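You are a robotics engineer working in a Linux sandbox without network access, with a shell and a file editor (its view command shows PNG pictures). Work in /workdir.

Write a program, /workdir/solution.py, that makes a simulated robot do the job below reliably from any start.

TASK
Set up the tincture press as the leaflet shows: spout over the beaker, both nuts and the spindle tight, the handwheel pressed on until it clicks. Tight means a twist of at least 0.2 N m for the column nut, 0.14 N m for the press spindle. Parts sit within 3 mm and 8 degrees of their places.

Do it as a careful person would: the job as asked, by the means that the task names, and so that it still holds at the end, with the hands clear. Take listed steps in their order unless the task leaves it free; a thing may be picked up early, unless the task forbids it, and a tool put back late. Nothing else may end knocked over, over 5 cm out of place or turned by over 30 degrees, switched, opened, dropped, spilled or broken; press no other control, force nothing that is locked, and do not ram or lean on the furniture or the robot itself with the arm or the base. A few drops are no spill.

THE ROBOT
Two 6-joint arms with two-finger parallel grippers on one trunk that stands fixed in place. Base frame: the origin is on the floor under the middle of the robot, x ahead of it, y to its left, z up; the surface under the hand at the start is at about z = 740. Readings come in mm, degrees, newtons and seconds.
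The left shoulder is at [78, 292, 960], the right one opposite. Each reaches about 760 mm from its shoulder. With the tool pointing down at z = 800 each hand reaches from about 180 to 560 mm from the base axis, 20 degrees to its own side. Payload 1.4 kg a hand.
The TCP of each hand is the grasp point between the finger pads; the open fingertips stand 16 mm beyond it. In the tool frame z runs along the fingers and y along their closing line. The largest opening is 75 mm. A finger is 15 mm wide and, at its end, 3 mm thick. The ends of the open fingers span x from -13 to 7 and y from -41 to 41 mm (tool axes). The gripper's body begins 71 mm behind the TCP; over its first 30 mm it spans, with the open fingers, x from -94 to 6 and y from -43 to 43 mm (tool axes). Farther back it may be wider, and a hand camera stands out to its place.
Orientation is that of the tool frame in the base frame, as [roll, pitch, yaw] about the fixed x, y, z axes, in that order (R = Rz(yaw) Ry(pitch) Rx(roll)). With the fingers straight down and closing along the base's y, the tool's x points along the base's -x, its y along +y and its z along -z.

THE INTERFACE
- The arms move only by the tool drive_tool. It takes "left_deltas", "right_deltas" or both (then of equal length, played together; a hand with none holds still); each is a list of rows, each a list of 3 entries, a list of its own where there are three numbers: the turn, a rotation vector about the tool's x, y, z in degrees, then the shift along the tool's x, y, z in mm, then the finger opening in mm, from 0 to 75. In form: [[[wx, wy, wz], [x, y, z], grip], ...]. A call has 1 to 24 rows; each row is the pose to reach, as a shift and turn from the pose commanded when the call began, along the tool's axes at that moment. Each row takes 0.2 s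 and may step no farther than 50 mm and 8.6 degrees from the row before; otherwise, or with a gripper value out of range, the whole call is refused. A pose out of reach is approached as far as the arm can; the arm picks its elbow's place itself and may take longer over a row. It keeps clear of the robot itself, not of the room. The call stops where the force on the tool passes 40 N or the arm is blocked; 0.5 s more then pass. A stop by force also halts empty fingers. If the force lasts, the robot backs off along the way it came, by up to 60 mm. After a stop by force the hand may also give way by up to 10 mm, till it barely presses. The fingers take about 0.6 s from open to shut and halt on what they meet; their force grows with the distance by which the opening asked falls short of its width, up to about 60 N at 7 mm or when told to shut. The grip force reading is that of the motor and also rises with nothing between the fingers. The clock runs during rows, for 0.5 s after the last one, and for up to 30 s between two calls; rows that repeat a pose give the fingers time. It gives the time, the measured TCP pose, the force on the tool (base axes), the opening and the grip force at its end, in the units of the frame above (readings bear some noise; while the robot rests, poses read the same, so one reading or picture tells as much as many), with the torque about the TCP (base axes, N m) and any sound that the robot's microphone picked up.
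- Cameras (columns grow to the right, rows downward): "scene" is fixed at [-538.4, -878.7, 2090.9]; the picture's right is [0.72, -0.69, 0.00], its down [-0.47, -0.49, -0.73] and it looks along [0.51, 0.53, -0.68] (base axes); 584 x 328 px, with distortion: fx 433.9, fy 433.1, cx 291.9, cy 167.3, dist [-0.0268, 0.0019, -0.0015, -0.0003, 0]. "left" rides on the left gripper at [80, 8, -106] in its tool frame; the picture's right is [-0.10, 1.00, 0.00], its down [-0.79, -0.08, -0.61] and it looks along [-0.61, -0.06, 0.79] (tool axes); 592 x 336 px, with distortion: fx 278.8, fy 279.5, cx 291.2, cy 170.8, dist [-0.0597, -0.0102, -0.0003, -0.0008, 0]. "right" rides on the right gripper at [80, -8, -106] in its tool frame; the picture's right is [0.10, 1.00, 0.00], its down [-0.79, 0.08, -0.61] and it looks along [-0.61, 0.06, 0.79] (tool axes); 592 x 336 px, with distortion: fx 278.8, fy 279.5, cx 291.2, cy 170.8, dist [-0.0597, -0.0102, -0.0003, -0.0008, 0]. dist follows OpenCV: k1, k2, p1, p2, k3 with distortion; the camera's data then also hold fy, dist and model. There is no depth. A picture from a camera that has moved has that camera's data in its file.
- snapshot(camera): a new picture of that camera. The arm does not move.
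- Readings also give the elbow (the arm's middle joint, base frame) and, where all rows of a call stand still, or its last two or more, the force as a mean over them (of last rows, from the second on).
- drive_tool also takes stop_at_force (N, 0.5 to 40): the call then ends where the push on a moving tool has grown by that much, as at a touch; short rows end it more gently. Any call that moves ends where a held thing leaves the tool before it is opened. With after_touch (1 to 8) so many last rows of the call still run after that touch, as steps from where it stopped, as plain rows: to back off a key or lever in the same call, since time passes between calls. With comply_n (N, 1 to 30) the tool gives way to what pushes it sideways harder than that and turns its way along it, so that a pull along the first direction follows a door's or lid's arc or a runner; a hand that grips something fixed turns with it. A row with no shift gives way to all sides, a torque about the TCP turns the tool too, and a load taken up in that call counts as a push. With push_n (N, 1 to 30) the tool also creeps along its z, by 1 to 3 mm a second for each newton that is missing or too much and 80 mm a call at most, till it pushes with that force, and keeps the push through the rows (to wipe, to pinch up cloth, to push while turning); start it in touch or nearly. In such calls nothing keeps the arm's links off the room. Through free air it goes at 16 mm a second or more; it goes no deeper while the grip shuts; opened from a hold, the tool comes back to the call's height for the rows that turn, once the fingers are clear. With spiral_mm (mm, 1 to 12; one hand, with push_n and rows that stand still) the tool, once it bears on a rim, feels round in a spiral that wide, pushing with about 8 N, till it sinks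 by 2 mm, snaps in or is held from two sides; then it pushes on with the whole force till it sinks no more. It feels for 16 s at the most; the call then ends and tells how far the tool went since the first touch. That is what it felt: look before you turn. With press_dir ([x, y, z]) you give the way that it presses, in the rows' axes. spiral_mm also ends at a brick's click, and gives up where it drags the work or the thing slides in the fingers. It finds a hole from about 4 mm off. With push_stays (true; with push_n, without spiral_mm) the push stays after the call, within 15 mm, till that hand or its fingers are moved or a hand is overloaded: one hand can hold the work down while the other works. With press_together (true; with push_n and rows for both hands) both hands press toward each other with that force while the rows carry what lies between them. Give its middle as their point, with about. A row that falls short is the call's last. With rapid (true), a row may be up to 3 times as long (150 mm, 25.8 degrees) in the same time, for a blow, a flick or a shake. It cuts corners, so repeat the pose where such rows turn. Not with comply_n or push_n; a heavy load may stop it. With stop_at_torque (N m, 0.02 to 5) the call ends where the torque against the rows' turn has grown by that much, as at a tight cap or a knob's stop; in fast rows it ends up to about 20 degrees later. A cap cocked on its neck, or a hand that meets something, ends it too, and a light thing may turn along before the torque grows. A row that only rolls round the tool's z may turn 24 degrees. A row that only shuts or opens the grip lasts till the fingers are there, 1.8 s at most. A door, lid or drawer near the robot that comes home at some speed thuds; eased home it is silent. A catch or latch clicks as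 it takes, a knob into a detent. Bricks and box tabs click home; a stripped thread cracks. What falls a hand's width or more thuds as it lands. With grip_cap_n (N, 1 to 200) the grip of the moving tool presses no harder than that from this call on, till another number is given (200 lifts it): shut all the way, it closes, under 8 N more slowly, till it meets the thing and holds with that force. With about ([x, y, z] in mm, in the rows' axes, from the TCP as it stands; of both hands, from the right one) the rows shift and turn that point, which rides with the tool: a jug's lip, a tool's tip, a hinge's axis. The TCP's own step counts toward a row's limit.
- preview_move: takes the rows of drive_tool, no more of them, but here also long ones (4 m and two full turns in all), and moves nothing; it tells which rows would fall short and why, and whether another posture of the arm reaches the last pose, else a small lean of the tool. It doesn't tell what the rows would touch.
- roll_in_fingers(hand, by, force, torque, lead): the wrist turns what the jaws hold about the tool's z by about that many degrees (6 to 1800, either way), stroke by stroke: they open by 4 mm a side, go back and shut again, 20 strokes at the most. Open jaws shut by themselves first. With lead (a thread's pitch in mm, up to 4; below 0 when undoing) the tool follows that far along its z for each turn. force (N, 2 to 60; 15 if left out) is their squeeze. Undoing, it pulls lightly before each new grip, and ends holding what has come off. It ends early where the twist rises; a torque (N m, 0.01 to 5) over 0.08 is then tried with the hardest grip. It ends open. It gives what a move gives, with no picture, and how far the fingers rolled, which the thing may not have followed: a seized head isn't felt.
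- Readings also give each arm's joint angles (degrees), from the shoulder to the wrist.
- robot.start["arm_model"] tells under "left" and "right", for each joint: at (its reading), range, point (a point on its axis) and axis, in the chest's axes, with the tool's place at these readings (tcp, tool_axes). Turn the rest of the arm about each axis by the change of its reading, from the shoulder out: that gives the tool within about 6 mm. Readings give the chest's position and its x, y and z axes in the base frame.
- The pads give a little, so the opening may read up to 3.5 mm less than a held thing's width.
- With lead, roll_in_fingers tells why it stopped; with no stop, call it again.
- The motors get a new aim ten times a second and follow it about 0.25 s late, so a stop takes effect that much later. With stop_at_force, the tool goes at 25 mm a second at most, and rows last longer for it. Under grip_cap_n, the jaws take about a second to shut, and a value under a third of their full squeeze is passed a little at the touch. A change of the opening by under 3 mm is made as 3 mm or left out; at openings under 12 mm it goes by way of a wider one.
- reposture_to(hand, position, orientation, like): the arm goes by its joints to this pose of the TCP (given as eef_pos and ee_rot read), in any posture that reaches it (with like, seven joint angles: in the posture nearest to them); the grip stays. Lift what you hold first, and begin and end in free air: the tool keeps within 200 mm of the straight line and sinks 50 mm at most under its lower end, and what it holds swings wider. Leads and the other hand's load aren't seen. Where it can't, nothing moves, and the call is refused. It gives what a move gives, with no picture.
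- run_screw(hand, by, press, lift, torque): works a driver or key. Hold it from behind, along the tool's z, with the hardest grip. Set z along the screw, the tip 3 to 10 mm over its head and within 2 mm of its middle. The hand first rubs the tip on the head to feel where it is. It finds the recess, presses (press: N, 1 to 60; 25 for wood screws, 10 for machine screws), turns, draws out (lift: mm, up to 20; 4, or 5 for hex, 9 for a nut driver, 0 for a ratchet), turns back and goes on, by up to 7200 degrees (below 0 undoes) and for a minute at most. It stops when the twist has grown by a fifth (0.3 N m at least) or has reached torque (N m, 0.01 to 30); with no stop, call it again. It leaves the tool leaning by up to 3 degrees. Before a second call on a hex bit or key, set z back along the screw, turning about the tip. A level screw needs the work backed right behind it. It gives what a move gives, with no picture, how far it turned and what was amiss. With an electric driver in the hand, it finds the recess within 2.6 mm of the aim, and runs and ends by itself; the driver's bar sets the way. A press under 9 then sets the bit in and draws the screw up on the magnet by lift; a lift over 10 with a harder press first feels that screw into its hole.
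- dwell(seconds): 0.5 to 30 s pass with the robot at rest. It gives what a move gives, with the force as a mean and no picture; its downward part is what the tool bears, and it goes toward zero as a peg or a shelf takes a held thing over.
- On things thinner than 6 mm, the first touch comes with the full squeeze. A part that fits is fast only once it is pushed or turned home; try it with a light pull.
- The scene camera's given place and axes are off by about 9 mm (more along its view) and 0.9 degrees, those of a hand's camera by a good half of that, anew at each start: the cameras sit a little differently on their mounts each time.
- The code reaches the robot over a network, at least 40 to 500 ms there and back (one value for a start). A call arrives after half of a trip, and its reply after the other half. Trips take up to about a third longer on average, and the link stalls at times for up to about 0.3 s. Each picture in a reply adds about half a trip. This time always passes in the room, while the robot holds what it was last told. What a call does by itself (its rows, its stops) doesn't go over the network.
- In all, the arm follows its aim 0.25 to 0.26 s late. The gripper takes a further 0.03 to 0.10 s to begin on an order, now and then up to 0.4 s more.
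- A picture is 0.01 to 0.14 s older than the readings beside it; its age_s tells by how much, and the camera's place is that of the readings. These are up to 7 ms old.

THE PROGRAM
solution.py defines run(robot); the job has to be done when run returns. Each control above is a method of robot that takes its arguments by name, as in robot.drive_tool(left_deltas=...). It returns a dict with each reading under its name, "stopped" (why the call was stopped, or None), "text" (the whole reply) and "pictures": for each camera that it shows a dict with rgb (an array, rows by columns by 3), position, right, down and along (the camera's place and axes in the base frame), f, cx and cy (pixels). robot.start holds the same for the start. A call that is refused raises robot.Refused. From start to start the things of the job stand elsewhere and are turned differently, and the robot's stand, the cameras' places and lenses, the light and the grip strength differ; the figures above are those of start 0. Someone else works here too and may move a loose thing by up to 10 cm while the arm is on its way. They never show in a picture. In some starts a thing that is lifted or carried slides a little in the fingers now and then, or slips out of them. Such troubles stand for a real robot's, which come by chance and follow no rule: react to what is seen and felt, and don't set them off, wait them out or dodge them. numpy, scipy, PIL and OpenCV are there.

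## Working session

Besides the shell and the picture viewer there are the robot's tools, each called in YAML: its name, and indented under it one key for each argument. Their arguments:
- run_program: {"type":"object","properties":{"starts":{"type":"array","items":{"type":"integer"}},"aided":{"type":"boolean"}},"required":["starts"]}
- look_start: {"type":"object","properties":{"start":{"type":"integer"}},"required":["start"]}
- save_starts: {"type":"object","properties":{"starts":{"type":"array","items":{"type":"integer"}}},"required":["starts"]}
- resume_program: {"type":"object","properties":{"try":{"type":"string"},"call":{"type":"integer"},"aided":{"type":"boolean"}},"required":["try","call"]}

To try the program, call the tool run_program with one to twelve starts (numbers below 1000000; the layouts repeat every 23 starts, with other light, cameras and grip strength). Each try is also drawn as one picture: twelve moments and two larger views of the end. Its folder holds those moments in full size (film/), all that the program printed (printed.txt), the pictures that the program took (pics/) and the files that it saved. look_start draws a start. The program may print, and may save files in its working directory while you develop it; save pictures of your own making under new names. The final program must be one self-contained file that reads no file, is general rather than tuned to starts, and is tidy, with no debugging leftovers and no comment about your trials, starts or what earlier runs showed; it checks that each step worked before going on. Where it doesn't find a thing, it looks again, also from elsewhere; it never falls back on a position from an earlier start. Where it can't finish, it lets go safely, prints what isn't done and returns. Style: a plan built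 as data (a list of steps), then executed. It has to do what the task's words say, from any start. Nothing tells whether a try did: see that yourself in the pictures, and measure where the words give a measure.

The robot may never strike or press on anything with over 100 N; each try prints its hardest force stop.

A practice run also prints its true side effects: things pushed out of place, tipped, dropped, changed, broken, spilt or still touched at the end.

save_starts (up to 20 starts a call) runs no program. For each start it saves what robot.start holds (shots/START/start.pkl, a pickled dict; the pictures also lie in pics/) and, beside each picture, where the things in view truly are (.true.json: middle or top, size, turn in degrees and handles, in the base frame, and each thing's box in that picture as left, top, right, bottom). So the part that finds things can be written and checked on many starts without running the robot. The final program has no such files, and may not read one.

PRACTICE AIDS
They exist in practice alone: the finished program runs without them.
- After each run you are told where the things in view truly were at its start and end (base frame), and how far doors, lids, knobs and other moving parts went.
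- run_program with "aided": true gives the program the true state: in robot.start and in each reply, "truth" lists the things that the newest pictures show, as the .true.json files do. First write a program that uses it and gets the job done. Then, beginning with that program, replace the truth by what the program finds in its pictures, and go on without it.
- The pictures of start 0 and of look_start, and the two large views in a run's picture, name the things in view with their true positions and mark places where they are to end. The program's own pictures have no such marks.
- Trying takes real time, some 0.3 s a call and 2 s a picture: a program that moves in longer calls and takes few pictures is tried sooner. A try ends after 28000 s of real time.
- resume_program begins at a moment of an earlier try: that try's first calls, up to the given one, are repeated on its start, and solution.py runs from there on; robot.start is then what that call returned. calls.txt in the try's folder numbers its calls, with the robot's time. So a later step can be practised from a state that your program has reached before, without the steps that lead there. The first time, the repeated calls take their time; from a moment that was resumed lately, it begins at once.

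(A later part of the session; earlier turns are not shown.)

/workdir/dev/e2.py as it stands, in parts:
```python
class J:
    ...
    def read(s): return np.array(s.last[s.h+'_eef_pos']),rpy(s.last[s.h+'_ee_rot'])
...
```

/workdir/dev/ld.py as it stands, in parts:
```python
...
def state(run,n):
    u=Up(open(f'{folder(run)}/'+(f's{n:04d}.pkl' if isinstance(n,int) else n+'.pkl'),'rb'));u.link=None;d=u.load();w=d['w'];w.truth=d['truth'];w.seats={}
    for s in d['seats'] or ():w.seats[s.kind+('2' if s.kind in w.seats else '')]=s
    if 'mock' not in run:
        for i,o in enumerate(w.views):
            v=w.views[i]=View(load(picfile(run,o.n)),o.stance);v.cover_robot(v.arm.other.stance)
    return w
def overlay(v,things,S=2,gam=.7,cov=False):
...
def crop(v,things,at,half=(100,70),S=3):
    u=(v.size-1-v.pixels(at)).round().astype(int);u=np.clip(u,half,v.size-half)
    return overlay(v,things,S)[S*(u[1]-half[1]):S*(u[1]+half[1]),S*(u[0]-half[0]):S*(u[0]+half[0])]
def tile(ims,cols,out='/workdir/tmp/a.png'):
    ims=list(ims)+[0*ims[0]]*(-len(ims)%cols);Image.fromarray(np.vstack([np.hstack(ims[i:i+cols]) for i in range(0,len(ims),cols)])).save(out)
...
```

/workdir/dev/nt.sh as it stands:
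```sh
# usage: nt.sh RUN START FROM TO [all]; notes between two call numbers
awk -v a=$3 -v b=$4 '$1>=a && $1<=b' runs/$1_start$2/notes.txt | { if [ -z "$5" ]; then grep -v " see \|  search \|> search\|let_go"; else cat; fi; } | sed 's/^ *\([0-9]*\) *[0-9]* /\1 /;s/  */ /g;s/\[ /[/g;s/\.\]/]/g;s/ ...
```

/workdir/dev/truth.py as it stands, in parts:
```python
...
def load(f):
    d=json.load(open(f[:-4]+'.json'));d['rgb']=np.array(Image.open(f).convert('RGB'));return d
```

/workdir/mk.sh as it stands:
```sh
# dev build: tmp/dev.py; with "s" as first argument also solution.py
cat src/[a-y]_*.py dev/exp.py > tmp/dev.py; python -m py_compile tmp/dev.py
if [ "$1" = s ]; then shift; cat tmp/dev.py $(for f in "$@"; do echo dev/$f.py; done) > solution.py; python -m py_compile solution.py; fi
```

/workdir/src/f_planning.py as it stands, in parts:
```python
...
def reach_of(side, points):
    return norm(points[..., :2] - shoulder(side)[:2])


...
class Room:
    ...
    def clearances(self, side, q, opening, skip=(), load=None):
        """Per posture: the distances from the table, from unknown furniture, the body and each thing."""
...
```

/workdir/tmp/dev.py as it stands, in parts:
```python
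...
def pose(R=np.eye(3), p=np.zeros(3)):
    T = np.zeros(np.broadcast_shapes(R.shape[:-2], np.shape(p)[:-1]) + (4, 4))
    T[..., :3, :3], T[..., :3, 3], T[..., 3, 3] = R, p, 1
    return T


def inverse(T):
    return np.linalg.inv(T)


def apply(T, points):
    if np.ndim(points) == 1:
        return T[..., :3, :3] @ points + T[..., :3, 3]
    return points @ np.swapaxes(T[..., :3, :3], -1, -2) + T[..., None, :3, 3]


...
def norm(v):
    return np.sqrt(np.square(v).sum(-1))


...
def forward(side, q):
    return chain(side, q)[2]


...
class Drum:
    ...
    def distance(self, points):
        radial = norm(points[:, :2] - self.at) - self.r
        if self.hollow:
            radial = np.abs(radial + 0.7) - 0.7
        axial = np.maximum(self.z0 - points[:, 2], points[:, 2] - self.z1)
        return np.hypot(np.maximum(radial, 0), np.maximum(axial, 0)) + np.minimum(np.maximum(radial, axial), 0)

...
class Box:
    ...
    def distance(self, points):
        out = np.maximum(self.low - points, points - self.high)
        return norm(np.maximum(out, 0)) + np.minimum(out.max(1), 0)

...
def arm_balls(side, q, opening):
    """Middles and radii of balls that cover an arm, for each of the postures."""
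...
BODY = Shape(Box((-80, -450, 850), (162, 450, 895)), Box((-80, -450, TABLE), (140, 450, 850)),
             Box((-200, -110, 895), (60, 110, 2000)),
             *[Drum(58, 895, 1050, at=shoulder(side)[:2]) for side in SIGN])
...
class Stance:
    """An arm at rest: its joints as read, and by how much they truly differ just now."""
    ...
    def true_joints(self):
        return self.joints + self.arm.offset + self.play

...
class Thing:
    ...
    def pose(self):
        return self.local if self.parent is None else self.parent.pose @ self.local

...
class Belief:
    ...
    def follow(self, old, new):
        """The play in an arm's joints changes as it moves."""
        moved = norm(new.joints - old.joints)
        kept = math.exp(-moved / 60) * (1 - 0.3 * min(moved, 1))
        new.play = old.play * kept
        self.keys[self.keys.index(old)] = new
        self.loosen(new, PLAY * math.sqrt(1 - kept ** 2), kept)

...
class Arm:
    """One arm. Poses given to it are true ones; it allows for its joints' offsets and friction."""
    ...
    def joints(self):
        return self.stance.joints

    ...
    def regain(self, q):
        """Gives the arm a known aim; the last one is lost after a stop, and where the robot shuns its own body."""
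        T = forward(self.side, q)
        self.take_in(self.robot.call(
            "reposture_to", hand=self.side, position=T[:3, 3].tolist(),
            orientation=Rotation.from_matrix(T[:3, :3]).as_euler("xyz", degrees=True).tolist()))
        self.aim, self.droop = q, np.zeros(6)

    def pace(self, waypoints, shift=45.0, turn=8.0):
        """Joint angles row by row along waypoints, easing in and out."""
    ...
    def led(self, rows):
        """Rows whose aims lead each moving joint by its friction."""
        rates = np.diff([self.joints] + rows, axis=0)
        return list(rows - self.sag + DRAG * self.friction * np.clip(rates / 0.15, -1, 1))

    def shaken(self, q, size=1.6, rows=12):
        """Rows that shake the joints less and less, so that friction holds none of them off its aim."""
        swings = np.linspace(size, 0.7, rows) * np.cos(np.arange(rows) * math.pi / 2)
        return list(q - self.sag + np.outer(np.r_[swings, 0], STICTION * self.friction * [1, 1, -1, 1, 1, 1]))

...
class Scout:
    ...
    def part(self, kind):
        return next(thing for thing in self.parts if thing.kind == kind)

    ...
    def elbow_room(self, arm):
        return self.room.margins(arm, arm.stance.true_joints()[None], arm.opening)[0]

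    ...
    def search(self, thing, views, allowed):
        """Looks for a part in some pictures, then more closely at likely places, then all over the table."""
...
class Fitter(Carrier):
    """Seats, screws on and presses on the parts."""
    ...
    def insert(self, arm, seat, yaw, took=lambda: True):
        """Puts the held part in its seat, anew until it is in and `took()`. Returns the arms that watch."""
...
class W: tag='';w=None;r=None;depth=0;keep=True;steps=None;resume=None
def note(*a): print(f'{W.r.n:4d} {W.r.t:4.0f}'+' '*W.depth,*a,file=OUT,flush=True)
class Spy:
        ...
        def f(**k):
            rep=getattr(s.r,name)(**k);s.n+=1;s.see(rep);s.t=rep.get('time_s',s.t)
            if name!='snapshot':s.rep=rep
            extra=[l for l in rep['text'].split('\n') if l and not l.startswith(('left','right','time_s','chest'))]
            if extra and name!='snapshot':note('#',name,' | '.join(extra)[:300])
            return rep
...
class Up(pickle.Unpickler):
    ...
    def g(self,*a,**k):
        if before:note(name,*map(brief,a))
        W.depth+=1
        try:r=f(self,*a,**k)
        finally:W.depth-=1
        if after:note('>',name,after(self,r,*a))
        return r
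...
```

```bash
cd /workdir; for s in 6 8 12 13 14 26 30 32 34 41; do grep -h "plate" runs/021_start$s/notes.txt | grep "touch_down\|ease_down\|> stack\|askew\|> grasp True" | sed 's/^ *\([0-9]*\) *[0-9]* */\1 /;s/  */ /g;s/\[ /[/g;s/plate //;s/lag.*//;s/yaw[-0-9]* //;s/> //;s/tilt[0-9.]* //;s/_down//' | cut -c1-70 | sed "s/^/$s: /"; done | head -70; cd tmp; cat > t40.py <<'E'
import sys;sys.path.insert(0,'/workdir/dev')
from ld import *
ims=[]
for run,n in (('021_start15',142),('021_start43',176),('021_start15',171),('021_start43',216)):
    w=state(run,n)
    for v in w.views:ims.append(crop(v,[],apply(w.part('pan').pose,np.array([0,0,8.])),(50,35),6))
tile(ims,2)
E
python t40.py
```

```text
6: 120 grasp True local[-0.3 -0.1 23.3] open51.5 pitch5 s0.56 e[-5 -5 0] 
6: 139 touch rel[-0.5 -1.2 9.6] s0.77 e[-8 -9 0] z80 t1/2
6: 142 ease True rel[0.2 -1.3 0.2] s0.54 e[-8 -8 -1] z71 t1/1 
6: 147 stack rel[0.5 -0.2 0.9] s0.95 e[-7 -9 1] z70 t0/0
8: 173 grasp True local[2.5 0.4 22. ] open51.5 pitch20 s0.57 e[-5 2 1] z5
8: 187 touch rel[0.7 0.3 7.4] s0.83 e[-4 -1 0] z79 t0/2
8: 190 ease True rel[0.9 -0.1 2.2] s0.57 e[-3 -1 0] z74 t5/10 
8: 195 stack rel[0.6 0.4 -1.4] s0.83 e[-4 -1 0] z70 t0/0
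12: 62 grasp True local[0.9 1.2 21.5] open51.3 pitch15 s0.72 e[5 4 -1] z53
12: 270 grasp True local[0.6 1.1 22. ] open51.1 pitch5 s0.64 e[3 4 1] z49 
12: 284 touch rel[0.7 -0.7 7.2] s0.84 e[4 2 0] z78 t1/3
12: 287 ease True rel[0.7 -0.1 -0.6] s0.52 e[5 2 -1] z71 t0/2 
12: 292 stack rel[-0.5 -0.4 -0.9] s0.93 e[6 2 0] z70 t0/0
13: 200 grasp True local[4.6 -1.6 22.5] open51.9 pitch24 s0.76 e[6 -1 1] z
13: 213 touch rel[2.1 0.7 7.4] s0.82 e[3 -4 0] z78 t1/1
13: 216 ease True rel[0.9 0.4 1. ] s0.96 e[3 -4 0] z72 t1/3 
13: 221 stack rel[-0.2 0. -1.5] s0.91 e[4 -3 -1] z70 t0/0
14: 28 grasp True local[2. 1.2 21.3] open51.2 pitch14 s0.68 e[-1 0 1] z47 
14: 186 grasp True local[2.1 1.6 18.7] open51.5 pitch4 s0.59 e[-3 5 0] z49
14: 200 touch rel[1.3 1.5 16.1] s0.65 e[-1 4 0] z88 t0/2
14: 203 ease True rel[-0.9 -0.4 -0.4] s0.58 e[0 4 -1] z72 t1/2 
14: 208 stack rel[0.4 -0.1 -1.5] s0.86 e[-1 3 0] z70 t0/0
26: 205 grasp True local[-1.5 1.1 19.9] open51.6 pitch6 s0.65 e[7 -4 1] z4
26: 219 touch rel[-1.8 0.1 5.9] s0.62 e[10 -5 -1] z78 t1/3
26: 222 ease True rel[-0.7 1.8 0.2] s0.78 e[11 -6 -1] z73 t2/3 
26: 227 stack rel[0. -0.5 -2.3] s0.88 e[9 -8 -1] z70 t0/0
30: 282 grasp True local[9.9 0.6 19.2] open51.7 pitch39 s0.72 e[3 -1 2] z4
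30: 313 touch rel[1.8 5.7 6.1] s0.89 e[-1 -1 0] z77 t2/0
30: 316 ease True rel[1.8 4.2 5.7] s0.87 e[-2 -1 0] z76 t1/1 
30: 321 SETBACK the sits askew ['stack']
30: 350 grasp True local[-1.2 0.6 21.1] open51.3 pitch3 s0.50 e[-2 -1 -1] 
30: 360 touch rel[0.3 1.9 7. ] s0.79 e[-3 -1 -1] z79 t1/2
30: 363 ease True rel[0.6 1.7 3.3] s0.60 e[-3 -1 -2] z76 t0/1 
30: 368 stack rel[-0.2 -1. -1.7] s0.63 e[-3 -2 -1] z70 t0/0
32: 178 grasp True local[0.6 -0.1 20.5] open51.8 pitch5 s0.60 e[8 -1 -1] z
32: 194 touch rel[-1.3 -0.6 9.5] s0.81 e[7 -2 0] z80 t0/2
32: 197 ease True rel[-1.3 -0.1 0.5] s0.56 e[7 -1 0] z71 t1/1 
32: 202 stack rel[-0.6 0.3 -1.1] s0.92 e[7 -1 0] z70 t0/0
34: 350 grasp True local[-0.3 0.8 20.6] open51.8 pitch5 s0.61 e[1 2 1] z51
34: 367 touch rel[1.1 0.7 7.6] s0.75 e[2 2 -1] z80 t0/2
34: 370 ease True rel[0.9 0.7 -1.9] s0.47 e[2 2 0] z70 t1/0 
34: 375 stack rel[-0.2 0.1 -1. ] s0.75 e[1 0 0] z70 t0/0
41: 194 grasp True local[7.9 0.2 17.7] open51.8 pitch45 s0.84 e[13 -1 3] z
41: 209 touch rel[-1.5 -0.1 8.6] s0.81 e[7 0 0] z80 t1/1
41: 212 ease True rel[-1.2 -2.5 4.4] s0.84 e[9 -1 -1] z76 t0/0 
41: 217 stack rel[-0.5 -0.9 0.5] s0.68 e[10 0 -3] z75 t0/13
```

View /workdir/tmp/a.png

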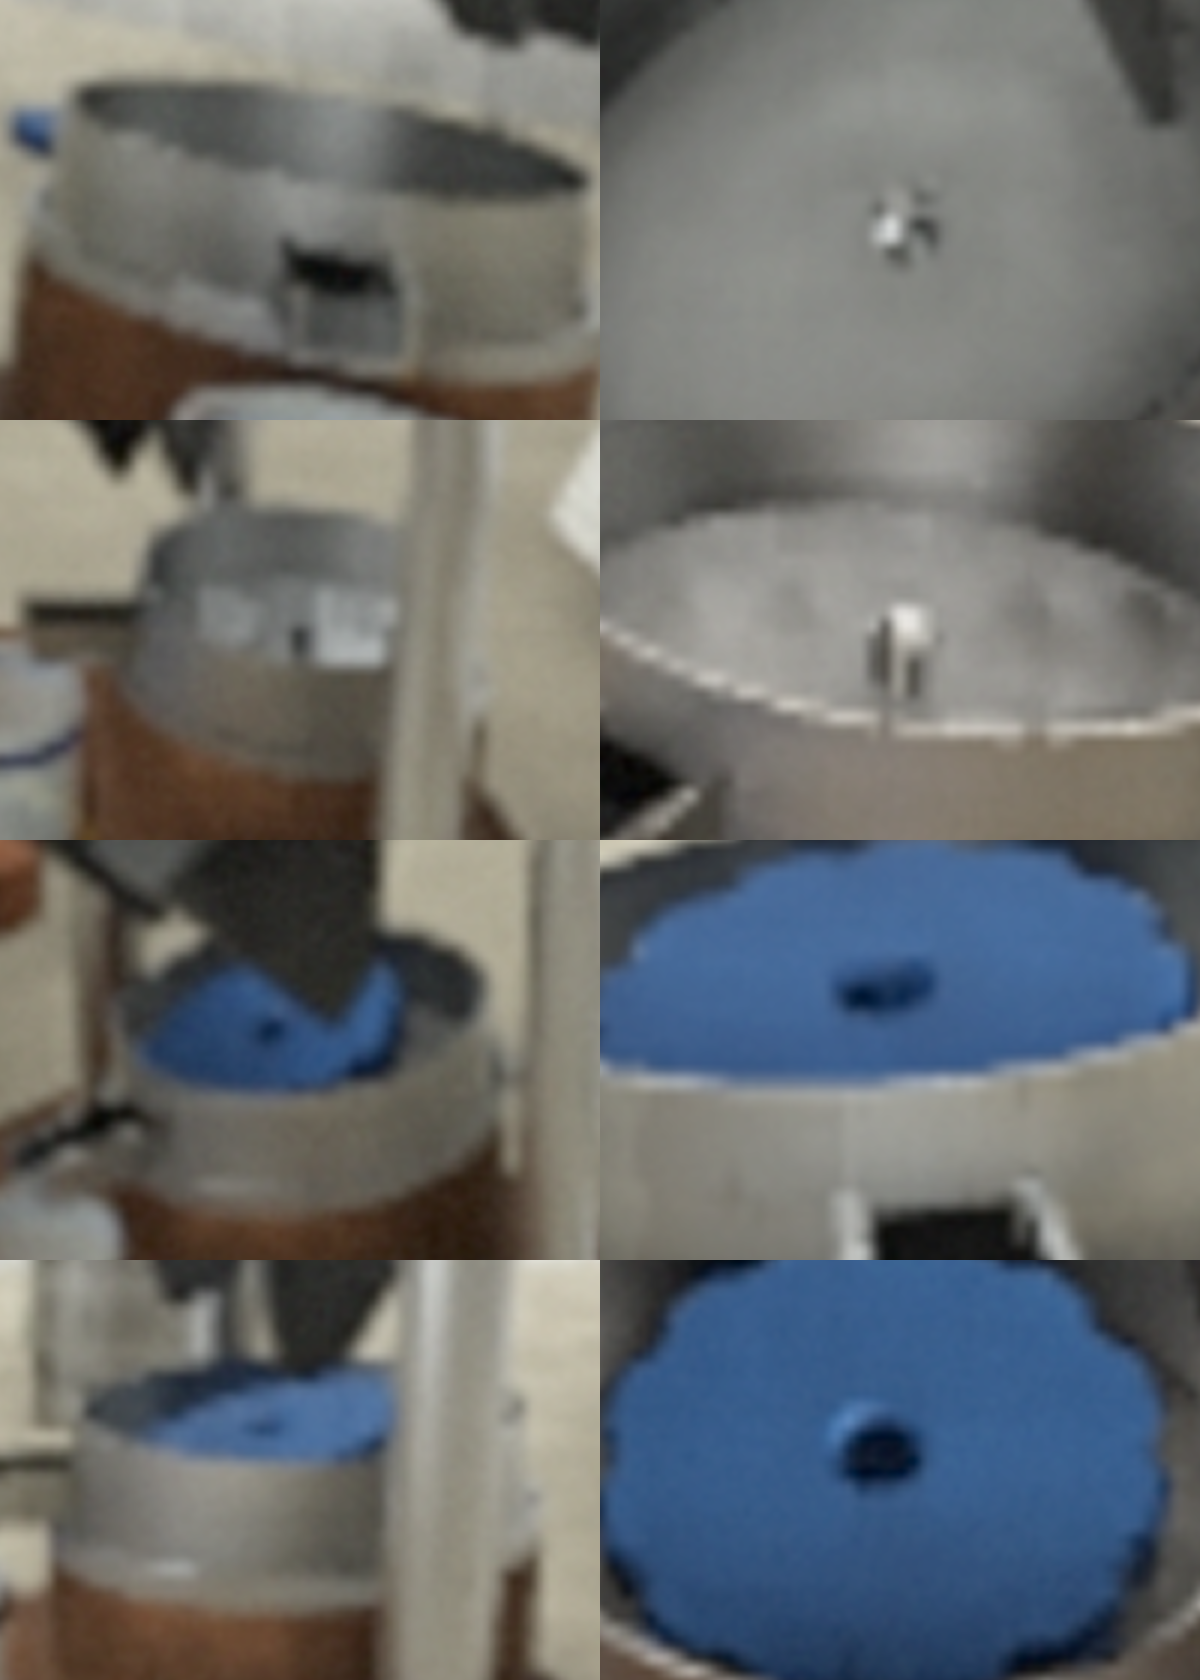

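```bash
cd /workdir; C=170 sh dev/nt.sh 021 6 270 380 all | grep -v "  search\|confirm\|recover" | sed 's/base s[0-9.]* e\[[^]]*\] z102 t0.0 y-*[0-9]* //' | head -48; echo; C=170 sh dev/nt.sh 021 12 325 372 all | grep -v "confirm"| sed 's/base s[0-9.]* e\[[^]]*\] z102 t0.0 y-*[0-9]* //' | head -30
```

```text
272 see l
272 examine [290 200 750] 278.8
274 see l
274 > search True herb s0.56 e[6 -2 0] z24 t0/0
278 see r
278 search herb (.) .
278 > search True herb s0.56 e[8 5 0] z24 t0/0
278 grasp R herb [-5 -5 49]p55
280 see r herb s0.40 e[6 6 0] z24 t0/0
283 see r herb s0.36 e[6 6 0] z24 t0/0
283 SETBACK the hand did not get to the herb ['stack', 'fetch', 'take', 'grasp']
287 take herb .
290 see r
290 search herb (.) .
290 examine [344.2 301.9 764 ] 278.8
293 see l
293 > search True herb s0.50 e[2 -1 0] z24 t0/0
296 see r
296 search herb (.) .
296 examine [353.7 312.2 764 ] 278.8
299 see l
299 > search True herb s0.58 e[4 -4 0] z24 t0/0
302 see r
302 search herb (.) .
302 > search True herb s0.49 e[0 -1 0] z24 t0/0
302 grasp R herb [-4 -5 50]p50
304 see r herb s0.46 e[0 -1 0] z24 t0/0
307 see r herb s0.37 e[0 -1 0] z24 t0/0
307 SETBACK the hand did not get to the herb ['stack', 'fetch', 'take', 'grasp']
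311 take herb .
314 see r
314 search herb (.) .
314 > search True herb s0.57 e[0 8 0] z24 t0/0
314 grasp R herb [-3 -6 50]p50
316 see r herb s0.37 e[0 8 0] z24 t0/0
319 see r herb s0.33 e[0 8 0] z24 t0/0
322 see r herb s0.57 e[3 10 2] z57 t4/1
322 > grasp True local[34.9 1 40.3] open47.5 pitch49 herb s0.57 e[3 10 2] z57 t4/1
322 insert R herb 37.5
327 see r l basket s0.91 e[-8 -10 0] z100 t0/0 herb s0.50 e[4 -7 -5] z184 t0/4
330 see r l basket s0.66 e[-8 -10 0] z100 t0/0 herb s0.54 e[4 -6 -5] z167 t0/4
333 see r l basket s0.74 e[-8 -10 0] z100 t0/0 herb s0.57 e[4 -6 -4] z169 t1/3
336 see r l basket s0.60 e[-8 -10 0] z100 t0/0 herb s0.51 e[4 -6 -6] z159 t1/5
336 > touch_down rel[-0.5 -2.3 54.2] tilt0.5 yaw38 herb s0.51 e[4 -6 -6] z159 t1/5
339 see r l basket s0.56 e[-7 -9 -1] z101 t0/3 herb s0.39 e[11 -5 -7] z152 t4/24
342 see r l basket s0.37 e[-2 -8 -4] z104 t0/9 herb s0.39 e[12 -5 -8] z147 t3/28
343 # drive_tool stopped in row 8 (right hand): the held thing left the tool; the commanded pose is now the measured one
343 SETBACK stopped in row 8 (right hand): the held thing left the tool; the commanded pose is now the measured one ['stack', 'insert', 'ease_down', 'glide', 'run', 'driv

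325 see l r plate s0.00 e[6 2 0] z70 t0/0 basket s0.83 e[6 2 1] z107 t0/1
325 > touch_down rel[1.9 1.3 7.6] tilt0.5 yaw-173 basket s0.83 e[6 2 1] z107 t0/1
328 see l r plate s0.00 e[7 1 0] z70 t0/0 basket s0.85 e[6 1 1] z100 t1/0
328 > ease_down True rel[2 1.7 0.7] tilt1.4 yaw-172 basket s0.85 e[6 1 1] z100 t1/0 lag[-0.1 1.1 0.6 0.7 0.1 -0.1]
328 > insert reach449 pitch21
329 let_go L base [445 67 806]p179 .
333 see r l plate s0.00 e[7 1 0] z70 t0/0 basket s0.83 e[6 1 0] z100 t0/0
333 > stack rel[1 1.1 -0.2] tilt0.3 yaw-172 basket s0.83 e[6 1 0] z100 t0/0
333 DONE 5 basket
333 STEP 6 put the herb bundle in the basket
333 take herb .
336 see r
336 search herb (.) .
336 > search True herb s0.55 e[4 2 0] z24 t0/0
336 grasp R herb [-5 -5 50]p50
338 see r herb s0.60 e[6 2 0] z24 t0/0
340 see r herb s0.53 e[6 2 0] z24 t0/0
343 see r herb s0.56 e[6 2 1] z66 t2/0
343 > grasp True local[38.9 0.5 35.6] open48.1 pitch51 herb s0.56 e[6 2 1] z66 t2/0
343 insert R herb 232.5
344 # drive_tool heard: thud | stopped in row 11 (right hand): the held thing left the tool; the commanded pose is now the measured one
344 SETBACK stopped in row 11 (right hand): the held thing left the tool; the commanded pose is now the measured one ['stack', 'insert', 'travel', 'run', 'drive']
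344 recover
347 search herb () .
347 examine [413.7 35.2 764 ] 278.8
350 see l
350 examine [388.9 -55.5 764 ] 278.8
353 see r
353 examine [290 0 750] 278.8
356 see l
```

```bash
cd /workdir; python dev/ld.py 021_start6 316:herb 322:herb 327:herb 336:herb 342:herb
```

```text
(no output)
```

View /workdir/tmp/a.png

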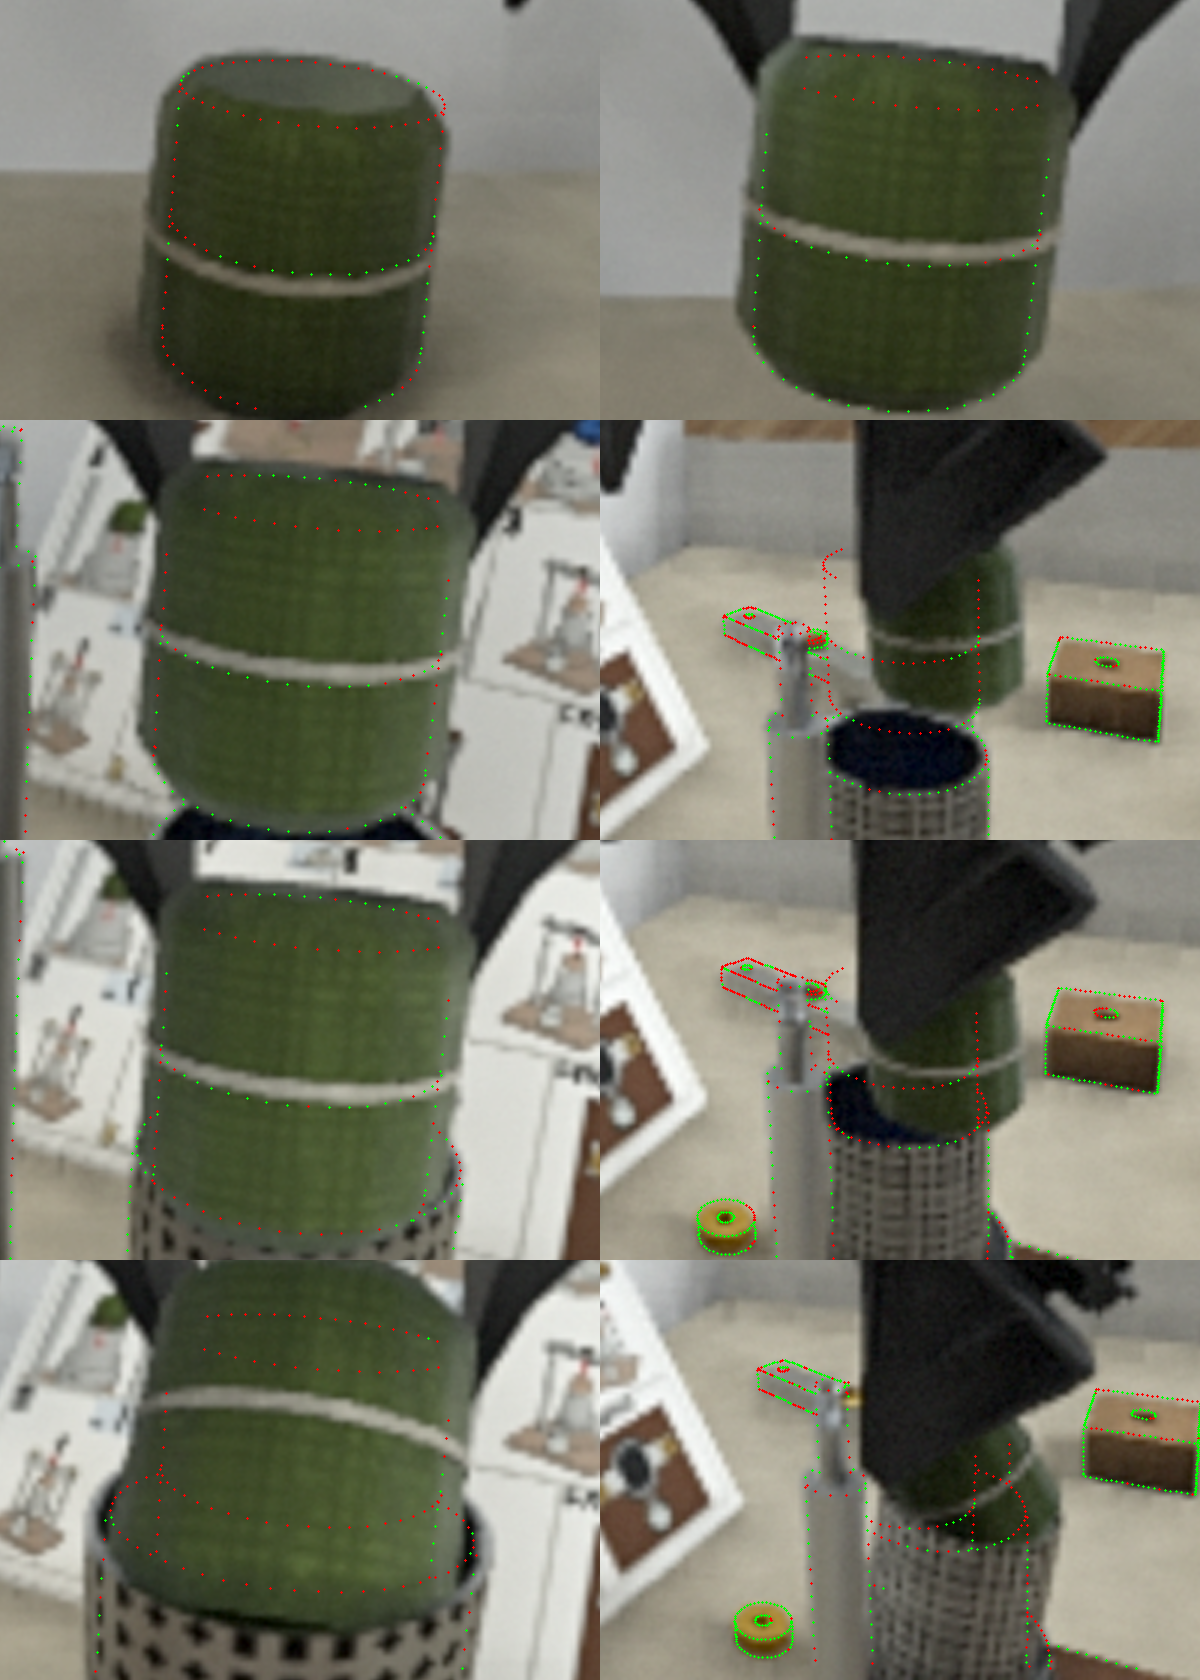

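```bash
cd /workdir/tmp; cat > t41.py <<'E'
import sys;sys.path.insert(0,'/workdir/dev')
from ld import *
import re
def raw(d,n):
    u=Up(open(f'{d}/s{n:04d}.pkl','rb'));u.link=None;return u.load()
for d in sorted(glob.glob(f'/workdir/runs/{sys.argv[1]}_start*')):
    L=open(d+'/notes.txt').read().split('\n')
    for i,l in enumerate(L):
        if 'did not get to the' in l:
            kind=re.search(r'get to the (\w+)',l)[1];n2=int(L[i-1].split()[0]);n1=int(L[i-2].split()[0]);g=L[i-3].split()
            A,B=raw(d,n1),raw(d,n2);side=g[3];k=0 if side=='L' else 1;a,b=A['w'].arms[k],B['w'].arms[k]
            t1,t2=[min([t for t in D['w'].things if t.kind==kind],key=lambda t:norm(t.middle-b.pose[:3,3])) for D in(A,B)]
            print(d[-2:],n2,n2-n1,kind,g[-1].split(']')[-1],f'r{reach_of(b.side,b.pose[:3,3]):.0f}','est',(t2.middle-t1.middle).round(),'lag',(b.aim+b.sag-b.joints).round(1),'dr',b.droop.round(1),'mm',(forward(b.side,b.joints)[:3,3]-forward(b.side,b.aim+b.sag-b.droop*.5)[:3,3]).round())
E
python t41.py 021 | sed 's/  */ /g;s/\[ /[/g;s/\. / /g;s/\.\]/]/g'
```

```text
13 229 3 basket p50 r605 est [-0 0 0] lag [-0 0 -0.1 -0.1 0.2 0 ] dr [0 0.1 0.2 -0.1 0 0 ] mm [-1 -0 -2]
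13 240 3 basket p50 r604 est [0 0 0] lag [-0 0 -0.1 -0.1 0.1 0 ] dr [-0 0.1 0.1 0 -0.1 -0 ] mm [-2 -1 -2]
13 327 3 piston p40 r614 est [0 0 0] lag [0 0.3 -0.2 0.3 -0 -0.1] dr [-0.1 0.2 -0.1 0.1 0 0.1] mm [1 1 2]
14 105 3 pan p0 r383 est [-0 -0 0] lag [0.2 -0.2 -0.1 0.2 -0.4 0 ] dr [-0.2 0.2 0 -0.1 0.2 -0.1] mm [-2 3 -2]
14 172 3 plate p5 r349 est [-0 0 -0] lag [0.1 -0.2 0.3 0.2 -0.1 0.1] dr [-0.4 0.8 0 0 -0 -0 ] mm [1 2 -2]
15 187 3 plate p0 r469 est [-1 -0 0] lag [-0.3 0.3 0.2 -0.1 0.1 -0.3] dr [0.1 -0.2 -0.1 0 0.1 0.1] mm [-1 -4 4]
26 789 4 spindle p52 r536 est [0 0 -0] lag [0.2 -0.1 0.7 -0.4 -0.2 -0.2] dr [-0.8 -0.1 -0.6 -0.4 0.2 0.7] mm [9 0 3]
26 801 3 spindle p52 r544 est [-0 0 0] lag [0.4 -0.3 1.2 -0.7 0 -0.2] dr [-0.8 -0.2 -0.6 -0.3 0 0.7] mm [10 -0 5]
26 821 5 spindle p52 r542 est [0 0 0] lag [0.2 -0.2 1.1 -0.8 -0.1 -0 ] dr [-1.2 -0.5 -0.9 -0.4 -0.1 1.1] mm [12 -0 7]Traceback (most recent call last):
  File "/workdir/tmp/t41.py", line 11, in <module>
    A,B=raw(d,n1),raw(d,n2);side=g[3];k=0 if side=='L' else 1;a,b=A['w'].arms[k],B['w'].arms[k]
        ~~~^^^^^^
  File "/workdir/tmp/t41.py", line 5, in raw
    u=Up(open(f'{d}/s{n:04d}.pkl','rb'));u.link=None;return u.load()
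         ~~~~^^^^^^^^^^^^^^^^^^^^^^^^^^
FileNotFoundError: [Errno 2] No such file or directory: '/workdir/runs/021_start30/s1215.pkl'
```

```bash
cd /workdir/tmp; cat > t42.py <<'E'
import sys;sys.path.insert(0,'/workdir/dev')
from ld import *
def last(run,n):return max(int(f[-8:-4]) for f in glob.glob(f'/workdir/runs/{run}/s[0-9]*.pkl') if int(f[-8:-4])<=n)
run=sys.argv[1]
for n in map(int,sys.argv[2:]):
    w=state(run,last(run,n))
    for a in w.arms:
        q=a.stance.true_joints();g=w.room.clearances(a.side,q[None],a.opening)[0];names=['table','room','body']+[t.kind for t in w.things if not isinstance(t.parent,Arm)]
        P,R=arm_balls(a.side,q,a.opening);d=BODY.distance(P)-R;k=8+d[8:].argmin()
        print(n,a.side,a.joints.round(),{m:round(float(x)) for m,x in zip(names,g) if x<25},'body ball',k,P[k].round(),R[k],d[k].round(),'margin',w.elbow_room(a).round())
E
python t42.py 021_start26 789 821; cd ..; sh dev/nt.sh 021 26 745 792 | head -20; sed -n '783,789p' runs/021_start26/calls.txt | cut -c1-250
```

```text
789 left [ 42.  63.  70.  41.  64. 117.] {'table': 10, 'spindle': 6} body ball 8 [ 300.   77. 1042.] 52.0 150.0 margin 6.0
789 right [-20. -14. 106.  77.  87.   0.] {} body ball 307 [ 152. -343. 1129.] 32.0 58.0 margin 40.0
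821 left [ 43.  66.  63.  45.  64. 113.] {'table': 8, 'spindle': 5} body ball 8 [ 306.   71. 1032.] 52.0 147.0 margin 5.0
821 right [-19. -15. 106.  77.  87.  -0.] {} body ball 316 [ 151. -343. 1129.] 32.0 57.0 margin 40.0
750 # drive_tool stopped in row 11 (left hand): the torque grew by the amount asked; the commanded pose is now the measured one
751 > stroke 168/210 T[0.05, -0.11, -0.06] rel[-0.5 0.3 1.2] tilt0.1 yaw-66 nut s0.63 e[12 -5 2] z203 t0/0
757 # drive_tool stopped in row 4 (left hand): the torque grew by the amount asked; the commanded pose is now the measured one
758 > stroke 3/210 T[-0.05, -0.01, -0.17] rel[-0.5 0.4 0.6] tilt0.2 yaw-66 nut s0.61 e[12 -5 1] z203 t0/0
761 DONE 12 nut
761 STEP 13 screw the spindle in tight
761 start_thread spindle
761 take spindle .
764 > confirm True spindle s0.65 e[4 -8 0] z11 t83/83
764 grasp R spindle [-8 0 66]p90
773 > grasp True local[66.8 -1.2 5.9] open25.0 pitch6 spindle s0.78 e[3 -8 2] z53 t87/84
773 set_down R  .
780 take spindle .
783 > confirm True spindle s0.47 e[6 -11 0] z11 t83/83
783 grasp L spindle [-8 -0 71]p52
789 SETBACK the hand did not get to the spindle ['screw_on', 'start_thread', 'fetch', 'take', 'grasp']
789 recover
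783 1674.8 s snapshot
784 1676.9 s drive_tool
785 1677.0 s snapshot
786 1679.2 s drive_tool
787 1682.6 s drive_tool
788 1686.0 s drive_tool
789 1686.2 s snapshot
```

```bash
cd /workdir/tmp; ls ../runs/021_start26/film; cat > t43.py <<'E'
import sys;sys.path.insert(0,'/workdir/dev')
from ld import *
w=state('021_start26',821);a=w.arms[0];q=a.stance.true_joints();P,R=arm_balls(a.side,q,a.opening);h=P[:,2]-R-740;o=np.argsort(h)
print(a.pose,a.offset)
for k in o[:400]:
    if R[k]>10 and h[k]<60:print(k,apply(inverse(a.pose),P[k]),P[k],R[k],h[k])
tile([overlay(v,w.things,2) for v in w.views],1)
E
python t43.py
```

```text
00_0s.png
01_88s.png
02_143s.png
03_209s.png
04_298s.png
05_437s.png
06_603s.png
07_830s.png
08_1142s.png
09_1336s.png
10_1567s.png
11_1807s.png
[[  -0.44   -0.87   -0.24  364.98]
 [  -0.74    0.5    -0.45 -147.78]
 [   0.51   -0.02   -0.86  765.87]
 [   0.      0.      0.      1.  ]] [ 0.41 -0.75  0.32 -3.41 -3.34 -8.23]
336 [-84.  32. -80.] [393.48 -33.61 791.04] 21.0 30.04177242599951
335 [-84.  -0. -80.] [421.18 -49.61 791.57] 21.0 30.5703432438072
334 [-84. -32. -80.] [448.89 -65.61 792.1 ] 21.0 31.098914061615005
339 [-57.33  32.   -80.  ] [381.83 -53.33 804.69] 21.0 43.6944815390674
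338 [-57.33  -0.   -80.  ] [409.53 -69.33 805.22] 21.0 44.22305235687509
337 [-57.33 -32.   -80.  ] [437.24 -85.34 805.75] 21.0 44.75162317468278
342 [-30.67  32.   -80.  ] [370.18 -73.06 818.35] 21.0 57.34719065213517
346 [ -44.    0. -112.] [411.51 -64.78 839.53] 42.0 57.532305262547084
341 [-30.67  -0.   -80.  ] [397.88 -89.06 818.88] 21.0 57.87576146994297
340 [-30.67 -32.   -80.  ] [ 425.59 -105.06  819.4 ] 21.0 58.40433228775066
```

View /workdir/tmp/a.png

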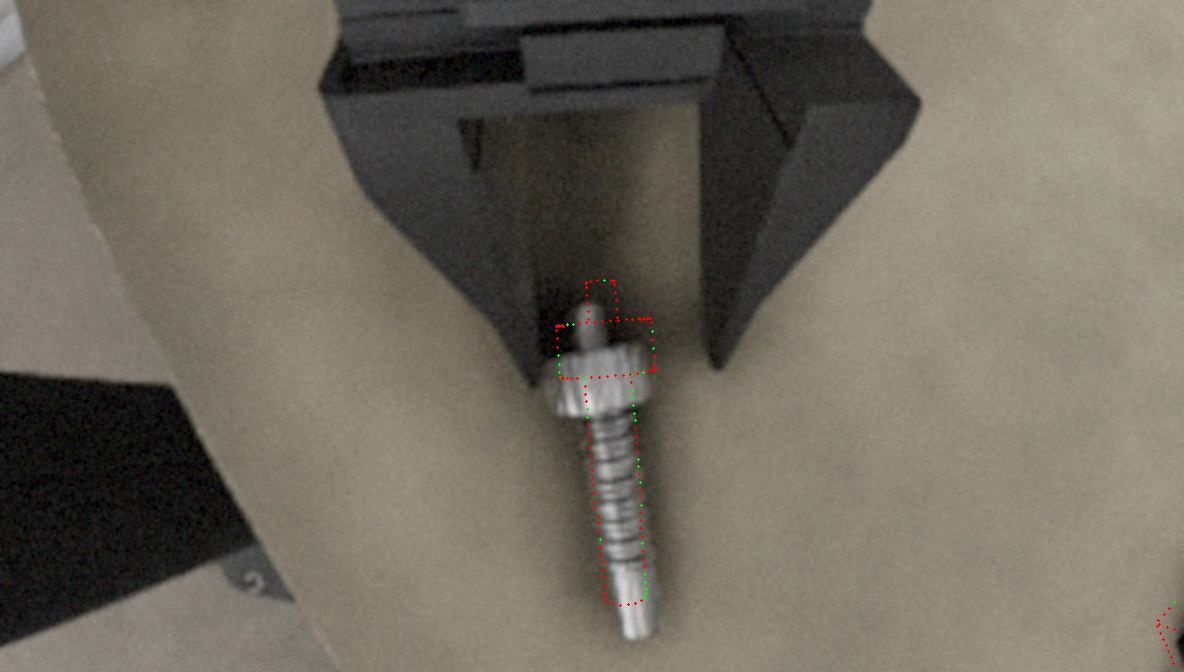

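```bash
cd /workdir; ls runs/021_start26 | grep -v pkl; ls runs/021_start26/pics | tail -3; cat runs/021_start26/pics/$(ls runs/021_start26/pics | grep -v true | grep json | tail -1) | head -c 600; echo; for a in "8 60 76" "13 888 902" "14 610 622" "14 800 816" "32 380 392" "32 440 484" "32 810 820"; do echo "= $a"; C=120 sh dev/nt.sh 021 $a | grep -v "confirm\|recover" | tail -n 7 | cut -c1-150; done
```

```text
calls.txt
film
film.png
notes.txt
pics
printed.txt
solution.py
898_left.png
900_left.json
900_left.png
{"position": [365.4, -134.5, 903.7], "right": [-0.9212, 0.3887, 0.0193], "down": [0.389, 0.9189, 0.0654], "along": [0.0076, 0.0678, -0.9977], "f": 278.8, "cx": 291.2, "cy": 170.8, "fy": 279.5, "dist": [-0.0597, -0.0102, -0.0003, -0.0008, 0], "model": "radial", "age_s": 0.048}
= 8 60 76
68 > grasp True local[-4.1 -1.1 33 ] open39.0 pitch1 beaker s0.62 e[-5 -7 1] z67 t4/0
68 insert R beaker 352.5
71 SETBACK something holds the arm back ['stack', 'insert', 'travel', 'run', 'drive']
74 set_down R  .
= 13 888 902
892 > stroke 49/120 T[0.04, 0.03, -0.3] rel[-0.2 0.3 -0.6] tilt0.4 yaw144 spindle s0.70 e[5 -2 0] z206 t0/0
895 DONE 13 spindle
895 STEP 14 press the handwheel on until it clicks
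895 take wheel .
897 SETBACK something holds the arm back ['press_on', 'stack', 'fetch', 'take', 'travel', 'run', 'drive']
899 take wheel .
901 grasp R wheel [-2 5 22]p20
= 14 610 622
616 > grasp True local[4.7 0.6 18.1] open26.8 pitch34 nut s0.85 e[0 10 1] z51 t1/0
616 insert L nut 172.5 .
618 SETBACK something holds the arm back ['screw_on', 'start_thread', 'insert', 'travel', 'run', 'drive']
620 set_down L  .
= 14 800 816
811 # drive_tool the right forearm leant on something, up to 10 N
812 # reposture_to the right forearm leant on something, up to 10 N
812 SETBACK something holds the arm back ['screw_on', 'start_thread', 'fetch', 'take', 'travel', 'run', 'drive']
813 # drive_tool the right forearm leant on something, up to 5 N
814 start_thread spindle
814 take spindle .
816 grasp R spindle [-8 -0 68]p75
= 32 380 392
380 examine [290 -400 750] 285.5
382 examine [470 -400 750] 285.5
384 examine [290 0 750] 285.5
387 examine [470 0 750] 285.5
= 32 440 484
478 # drive_tool stops so far: 1, the hardest at 51 N
479 examine [470 0 750] 285.5
480 # drive_tool stops so far: 1, the hardest at 51 N
481 # reposture_to stops so far: 1, the hardest at 51 N
482 # drive_tool stops so far: 1, the hardest at 51 N
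483 # drive_tool stops so far: 1, the hardest at 51 N
484 # drive_tool stops so far: 1, the hardest at 51 N
= 32 810 820
816 # drive_tool stops so far: 2, the hardest at 51 N
817 # reposture_to stops so far: 2, the hardest at 51 N
817 SETBACK something holds the arm back ['screw_on', 'start_thread', 'insert', 'watch', 'reaches', 'travel', 'run', 'dr
818 # drive_tool stops so far: 2, the hardest at 51 N
819 # drive_tool stops so far: 2, the hardest at 51 N
820 # drive_tool stops so far: 2, the hardest at 51 N
820 set_down R  .
```

```bash
cd /workdir/tmp; cat > ../dev/rp.py <<'E'
# replay planning from a saved state with a perfectly tracking robot; prints clearances along the rows
import sys;sys.path.insert(0,'/workdir/dev')
from ld import *
def last(run,n):return max(int(f[-8:-4]) for f in glob.glob(f'/workdir/runs/{run}/s[0-9]*.pkl') if int(f[-8:-4])<=n)
class Done(Exception):pass
def fake(w,every=3):
    def drive(moves,free=False,**k):
        for a,(rows,grips) in moves.items():
            print(' drive',a.side,len(rows),'other',a.other.joints.round());names=['table','room','body']+[t.kind for t in w.things if not isinstance(t.parent,Arm)]
            for q in rows[::every]+rows[-1:]:
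                q=q+a.offset;g=w.room.clearances(a.side,q[None],a.opening)[0];P,R=arm_balls(a.side,q,a.opening);d=BODY.distance(P)-R;k=8+d[8:].argmin()
                O,S=arm_balls(a.other.side,a.other.stance.true_joints(),a.other.opening);ap=(norm(P[:,None]-O)-R[:,None]-S).min()
                print('  ',(q-a.offset).round().astype(int),'tcp',forward(a.side,q)[:3,3].round().astype(int),'body',P[k].round().astype(int),int(R[k]),int(d[k]),'oth',int(ap),{m:round(float(x)) for m,x in zip(names,g) if x<25})
            old=a.stance;a.aim=rows[-1];a.stance=Stance(a,rows[-1],a.opening);w.belief.follow(old,a.stance)
    def look(self):raise Done()
    g=Arm.run.__globals__;g['drive']=drive;Arm.look=look
def tr(f,*a):
    try:f(*a)
    except Done:pass
E
cat > t44.py <<'E'
import sys;sys.path.insert(0,'/workdir/dev')
from rp import *
w=state('021_start8',68);fake(w);s=w.seats['beaker'];tr(w.insert,s.thing.parent,s,352.5)
w=state('021_start14',616);fake(w);s=w.seats['nut'];s=s if isinstance(s.thing.parent,Arm) else w.seats['nut2'];tr(w.insert,s.thing.parent,s,172.5)
E
python t44.py | sed 's/  */ /g;s/\[ /[/g'
```

```text
 drive right 35 other [-19. -16. 106. 77. 91. -4.]
 [-26 3 139 36 91 51] tcp [261 -364 827] body [217 -367 894] 6 49 oth 487 {}
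 [-17 5 131 41 91 36] tcp [284 -348 848] body [227 -283 964] 32 62 oth 485 {}
 [-9 6 124 46 92 21] tcp [305 -328 870] body [226 -291 985] 32 76 oth 481 {}
 [0 8 116 52 92 5] tcp [325 -304 894] body [237 -300 1007] 32 86 oth 475 {}
 [8 10 108 57 92 -10] tcp [344 -274 918] body [259 -304 1031] 32 109 oth 466 {}
 [17 11 100 62 92 -25] tcp [359 -238 944] body [214 -256 1207] 52 135 oth 455 {}
 [25 13 92 67 93 -40] tcp [368 -196 970] body [213 -230 1214] 52 142 oth 418 {}
 [34 15 85 73 93 -55] tcp [370 -148 996] body [207 -204 1221] 52 122 oth 367 {}
 [43 16 77 78 93 -70] tcp [361 -97 1022] body [195 -179 1228] 52 100 oth 316 {}
 [51 18 69 83 94 -85] tcp [342 -44 1045] body [181 -155 1233] 52 77 oth 260 {}
 [51 38 66 70 93 -85] tcp [388 10 929] body [234 -94 1166] 52 121 oth 220 {}
 [51 53 64 61 93 -85] tcp [405 29 821] body [304 68 883] 6 136 oth 220 {'base': 21}
 [51 53 64 61 93 -85] tcp [405 29 821] body [304 68 883] 6 136 oth 220 {'base': 21}
 drive left 3 other [51. 53. 64. 61. 93. -85.]
 [-19 -17 105 77 92 -3] tcp [247 368 1037] body [146 340 1135] 32 60 oth 223 {}
 [-19 -17 105 77 92 -3] tcp [247 368 1037] body [146 340 1135] 32 60 oth 223 {}
 drive left 16 other [51. 53. 64. 61. 93. -85.]
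 [-18 -14 104 76 89 -7] tcp [264 368 1036] body [158 349 1132] 32 64 oth 216 {}
 [-16 -2 99 71 79 -25] tcp [324 358 1012] body [217 391 1103] 32 102 oth 179 {}
 [-13 10 94 65 69 -43] tcp [385 341 978] body [211 338 1219] 52 143 oth 146 {}
 [-10 22 89 60 58 -62] tcp [444 315 935] body [265 340 1191] 52 154 oth 121 {}
 [-7 35 84 54 48 -81] tcp [495 278 885] body [314 337 1151] 52 171 oth 101 {}
 [-6 41 81 52 42 -91] tcp [517 256 858] body [336 333 1127] 52 181 oth 96 {}
 [-6 41 81 52 42 -91] tcp [517 256 858] body [336 333 1127] 52 181 oth 96 {}
 drive left 15 other [-21. -14. 104. 79. 88. -4.]
 [-9 8 142 -3 104 26] tcp [376 381 814] body [262 307 864] 32 68 oth 483 {}
 [7 13 119 16 108 34] tcp [450 288 866] body [219 282 1175] 52 109 oth 469 {}
 [22 19 97 35 111 41] tcp [474 175 924] body [239 229 1190] 52 142 oth 427 {}
 [37 24 76 54 115 48] tcp [448 63 984] body [234 170 1204] 52 132 oth 332 {}
 [49 33 57 65 117 54] tcp [414 -29 1010] body [226 112 1198] 52 114 oth 238 {}
 [49 37 55 63 117 53] tcp [424 -39 993] body [236 103 1187] 52 123 oth 232 {}
 drive right 3 other [49. 37. 55. 63. 117. 53.]
 [-21 -15 105 79 89 -3] tcp [242 -368 1030] body [143 -338 1132] 32 56 oth 236 {}
 [-21 -15 105 79 89 -3] tcp [242 -368 1030] body [143 -338 1132] 32 56 oth 236 {}
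 drive right 14 other [49. 37. 55. 63. 117. 53.]
 [-20 -13 104 78 86 -6] tcp [259 -365 1033] body [155 -345 1130] 32 60 oth 225 {}
 [-15 -5 98 72 75 -20] tcp [324 -340 1031] body [209 -371 1114] 32 92 oth 178 {}
 [-10 3 92 65 64 -34] tcp [386 -304 1030] body [174 -318 1237] 52 143 oth 132 {}
 [-5 11 87 60 53 -48] tcp [442 -258 1028] body [211 -311 1230] 52 150 oth 92 {}
 [-1 17 82 55 44 -60] tcp [483 -212 1027] body [241 -301 1220] 52 157 oth 66 {}
 [-1 17 82 55 44 -60] tcp [483 -212 1027] body [241 -301 1220] 52 157 oth 66 {}
```

```bash
cd /workdir; cat > dev/x9.py <<'E'


def run(robot):
    W.r=Spy(robot);w=Fitter(W.r);L,R=w.arms
    def go(a,*qs,shake=False):
        rows=a.pace(np.array([a.aim,*qs],float));a.run(a.led(rows)+(a.shaken(rows[-1]) if shake else a.led(rows)[-1:]))
        note(a.side[0],rows[-1].round(),'dev',(a.joints-rows[-1]).round(1),'mm',(forward(a.side,a.joints)[:3,3]-forward(a.side,rows[-1])[:3,3]).round())
    for a in w.arms:a.regain(a.joints)
    go(L,[-19,-16,106,77,91,-4])
    go(R,[17,5,95,62,92,-25]);go(R,[34,15,85,73,93,-55]);go(R,[43,16,77,78,93,-70]);go(R,[51,18,69,83,94,-85]);go(R,[51,38,66,70,93,-85]);go(R,[51,53,64,61,93,-85],shake=True)
    R.regain(R.joints);go(R,[49,33,57,65,117,54]);go(R,[49,37,55,63,117,53],shake=True);R.regain(R.joints)
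    go(R,[43,45,63,55,64,90],shake=True);go(R,[43,55,63,50,64,105],shake=True)
    for q6 in(105,110,113,116):go(R,[43,64,63,45,64,q6],shake=True)
    R.regain(R.joints)
    for q1 in(50,57,64,71):go(R,[q1,30,70,70,90,0],shake=True)
    R.regain(R.joints)
    for q1 in(40,50,60):go(R,[q1,5,80,70,90,0],shake=True)
E
sh mk.sh s x9
```

```text
(no output)
```

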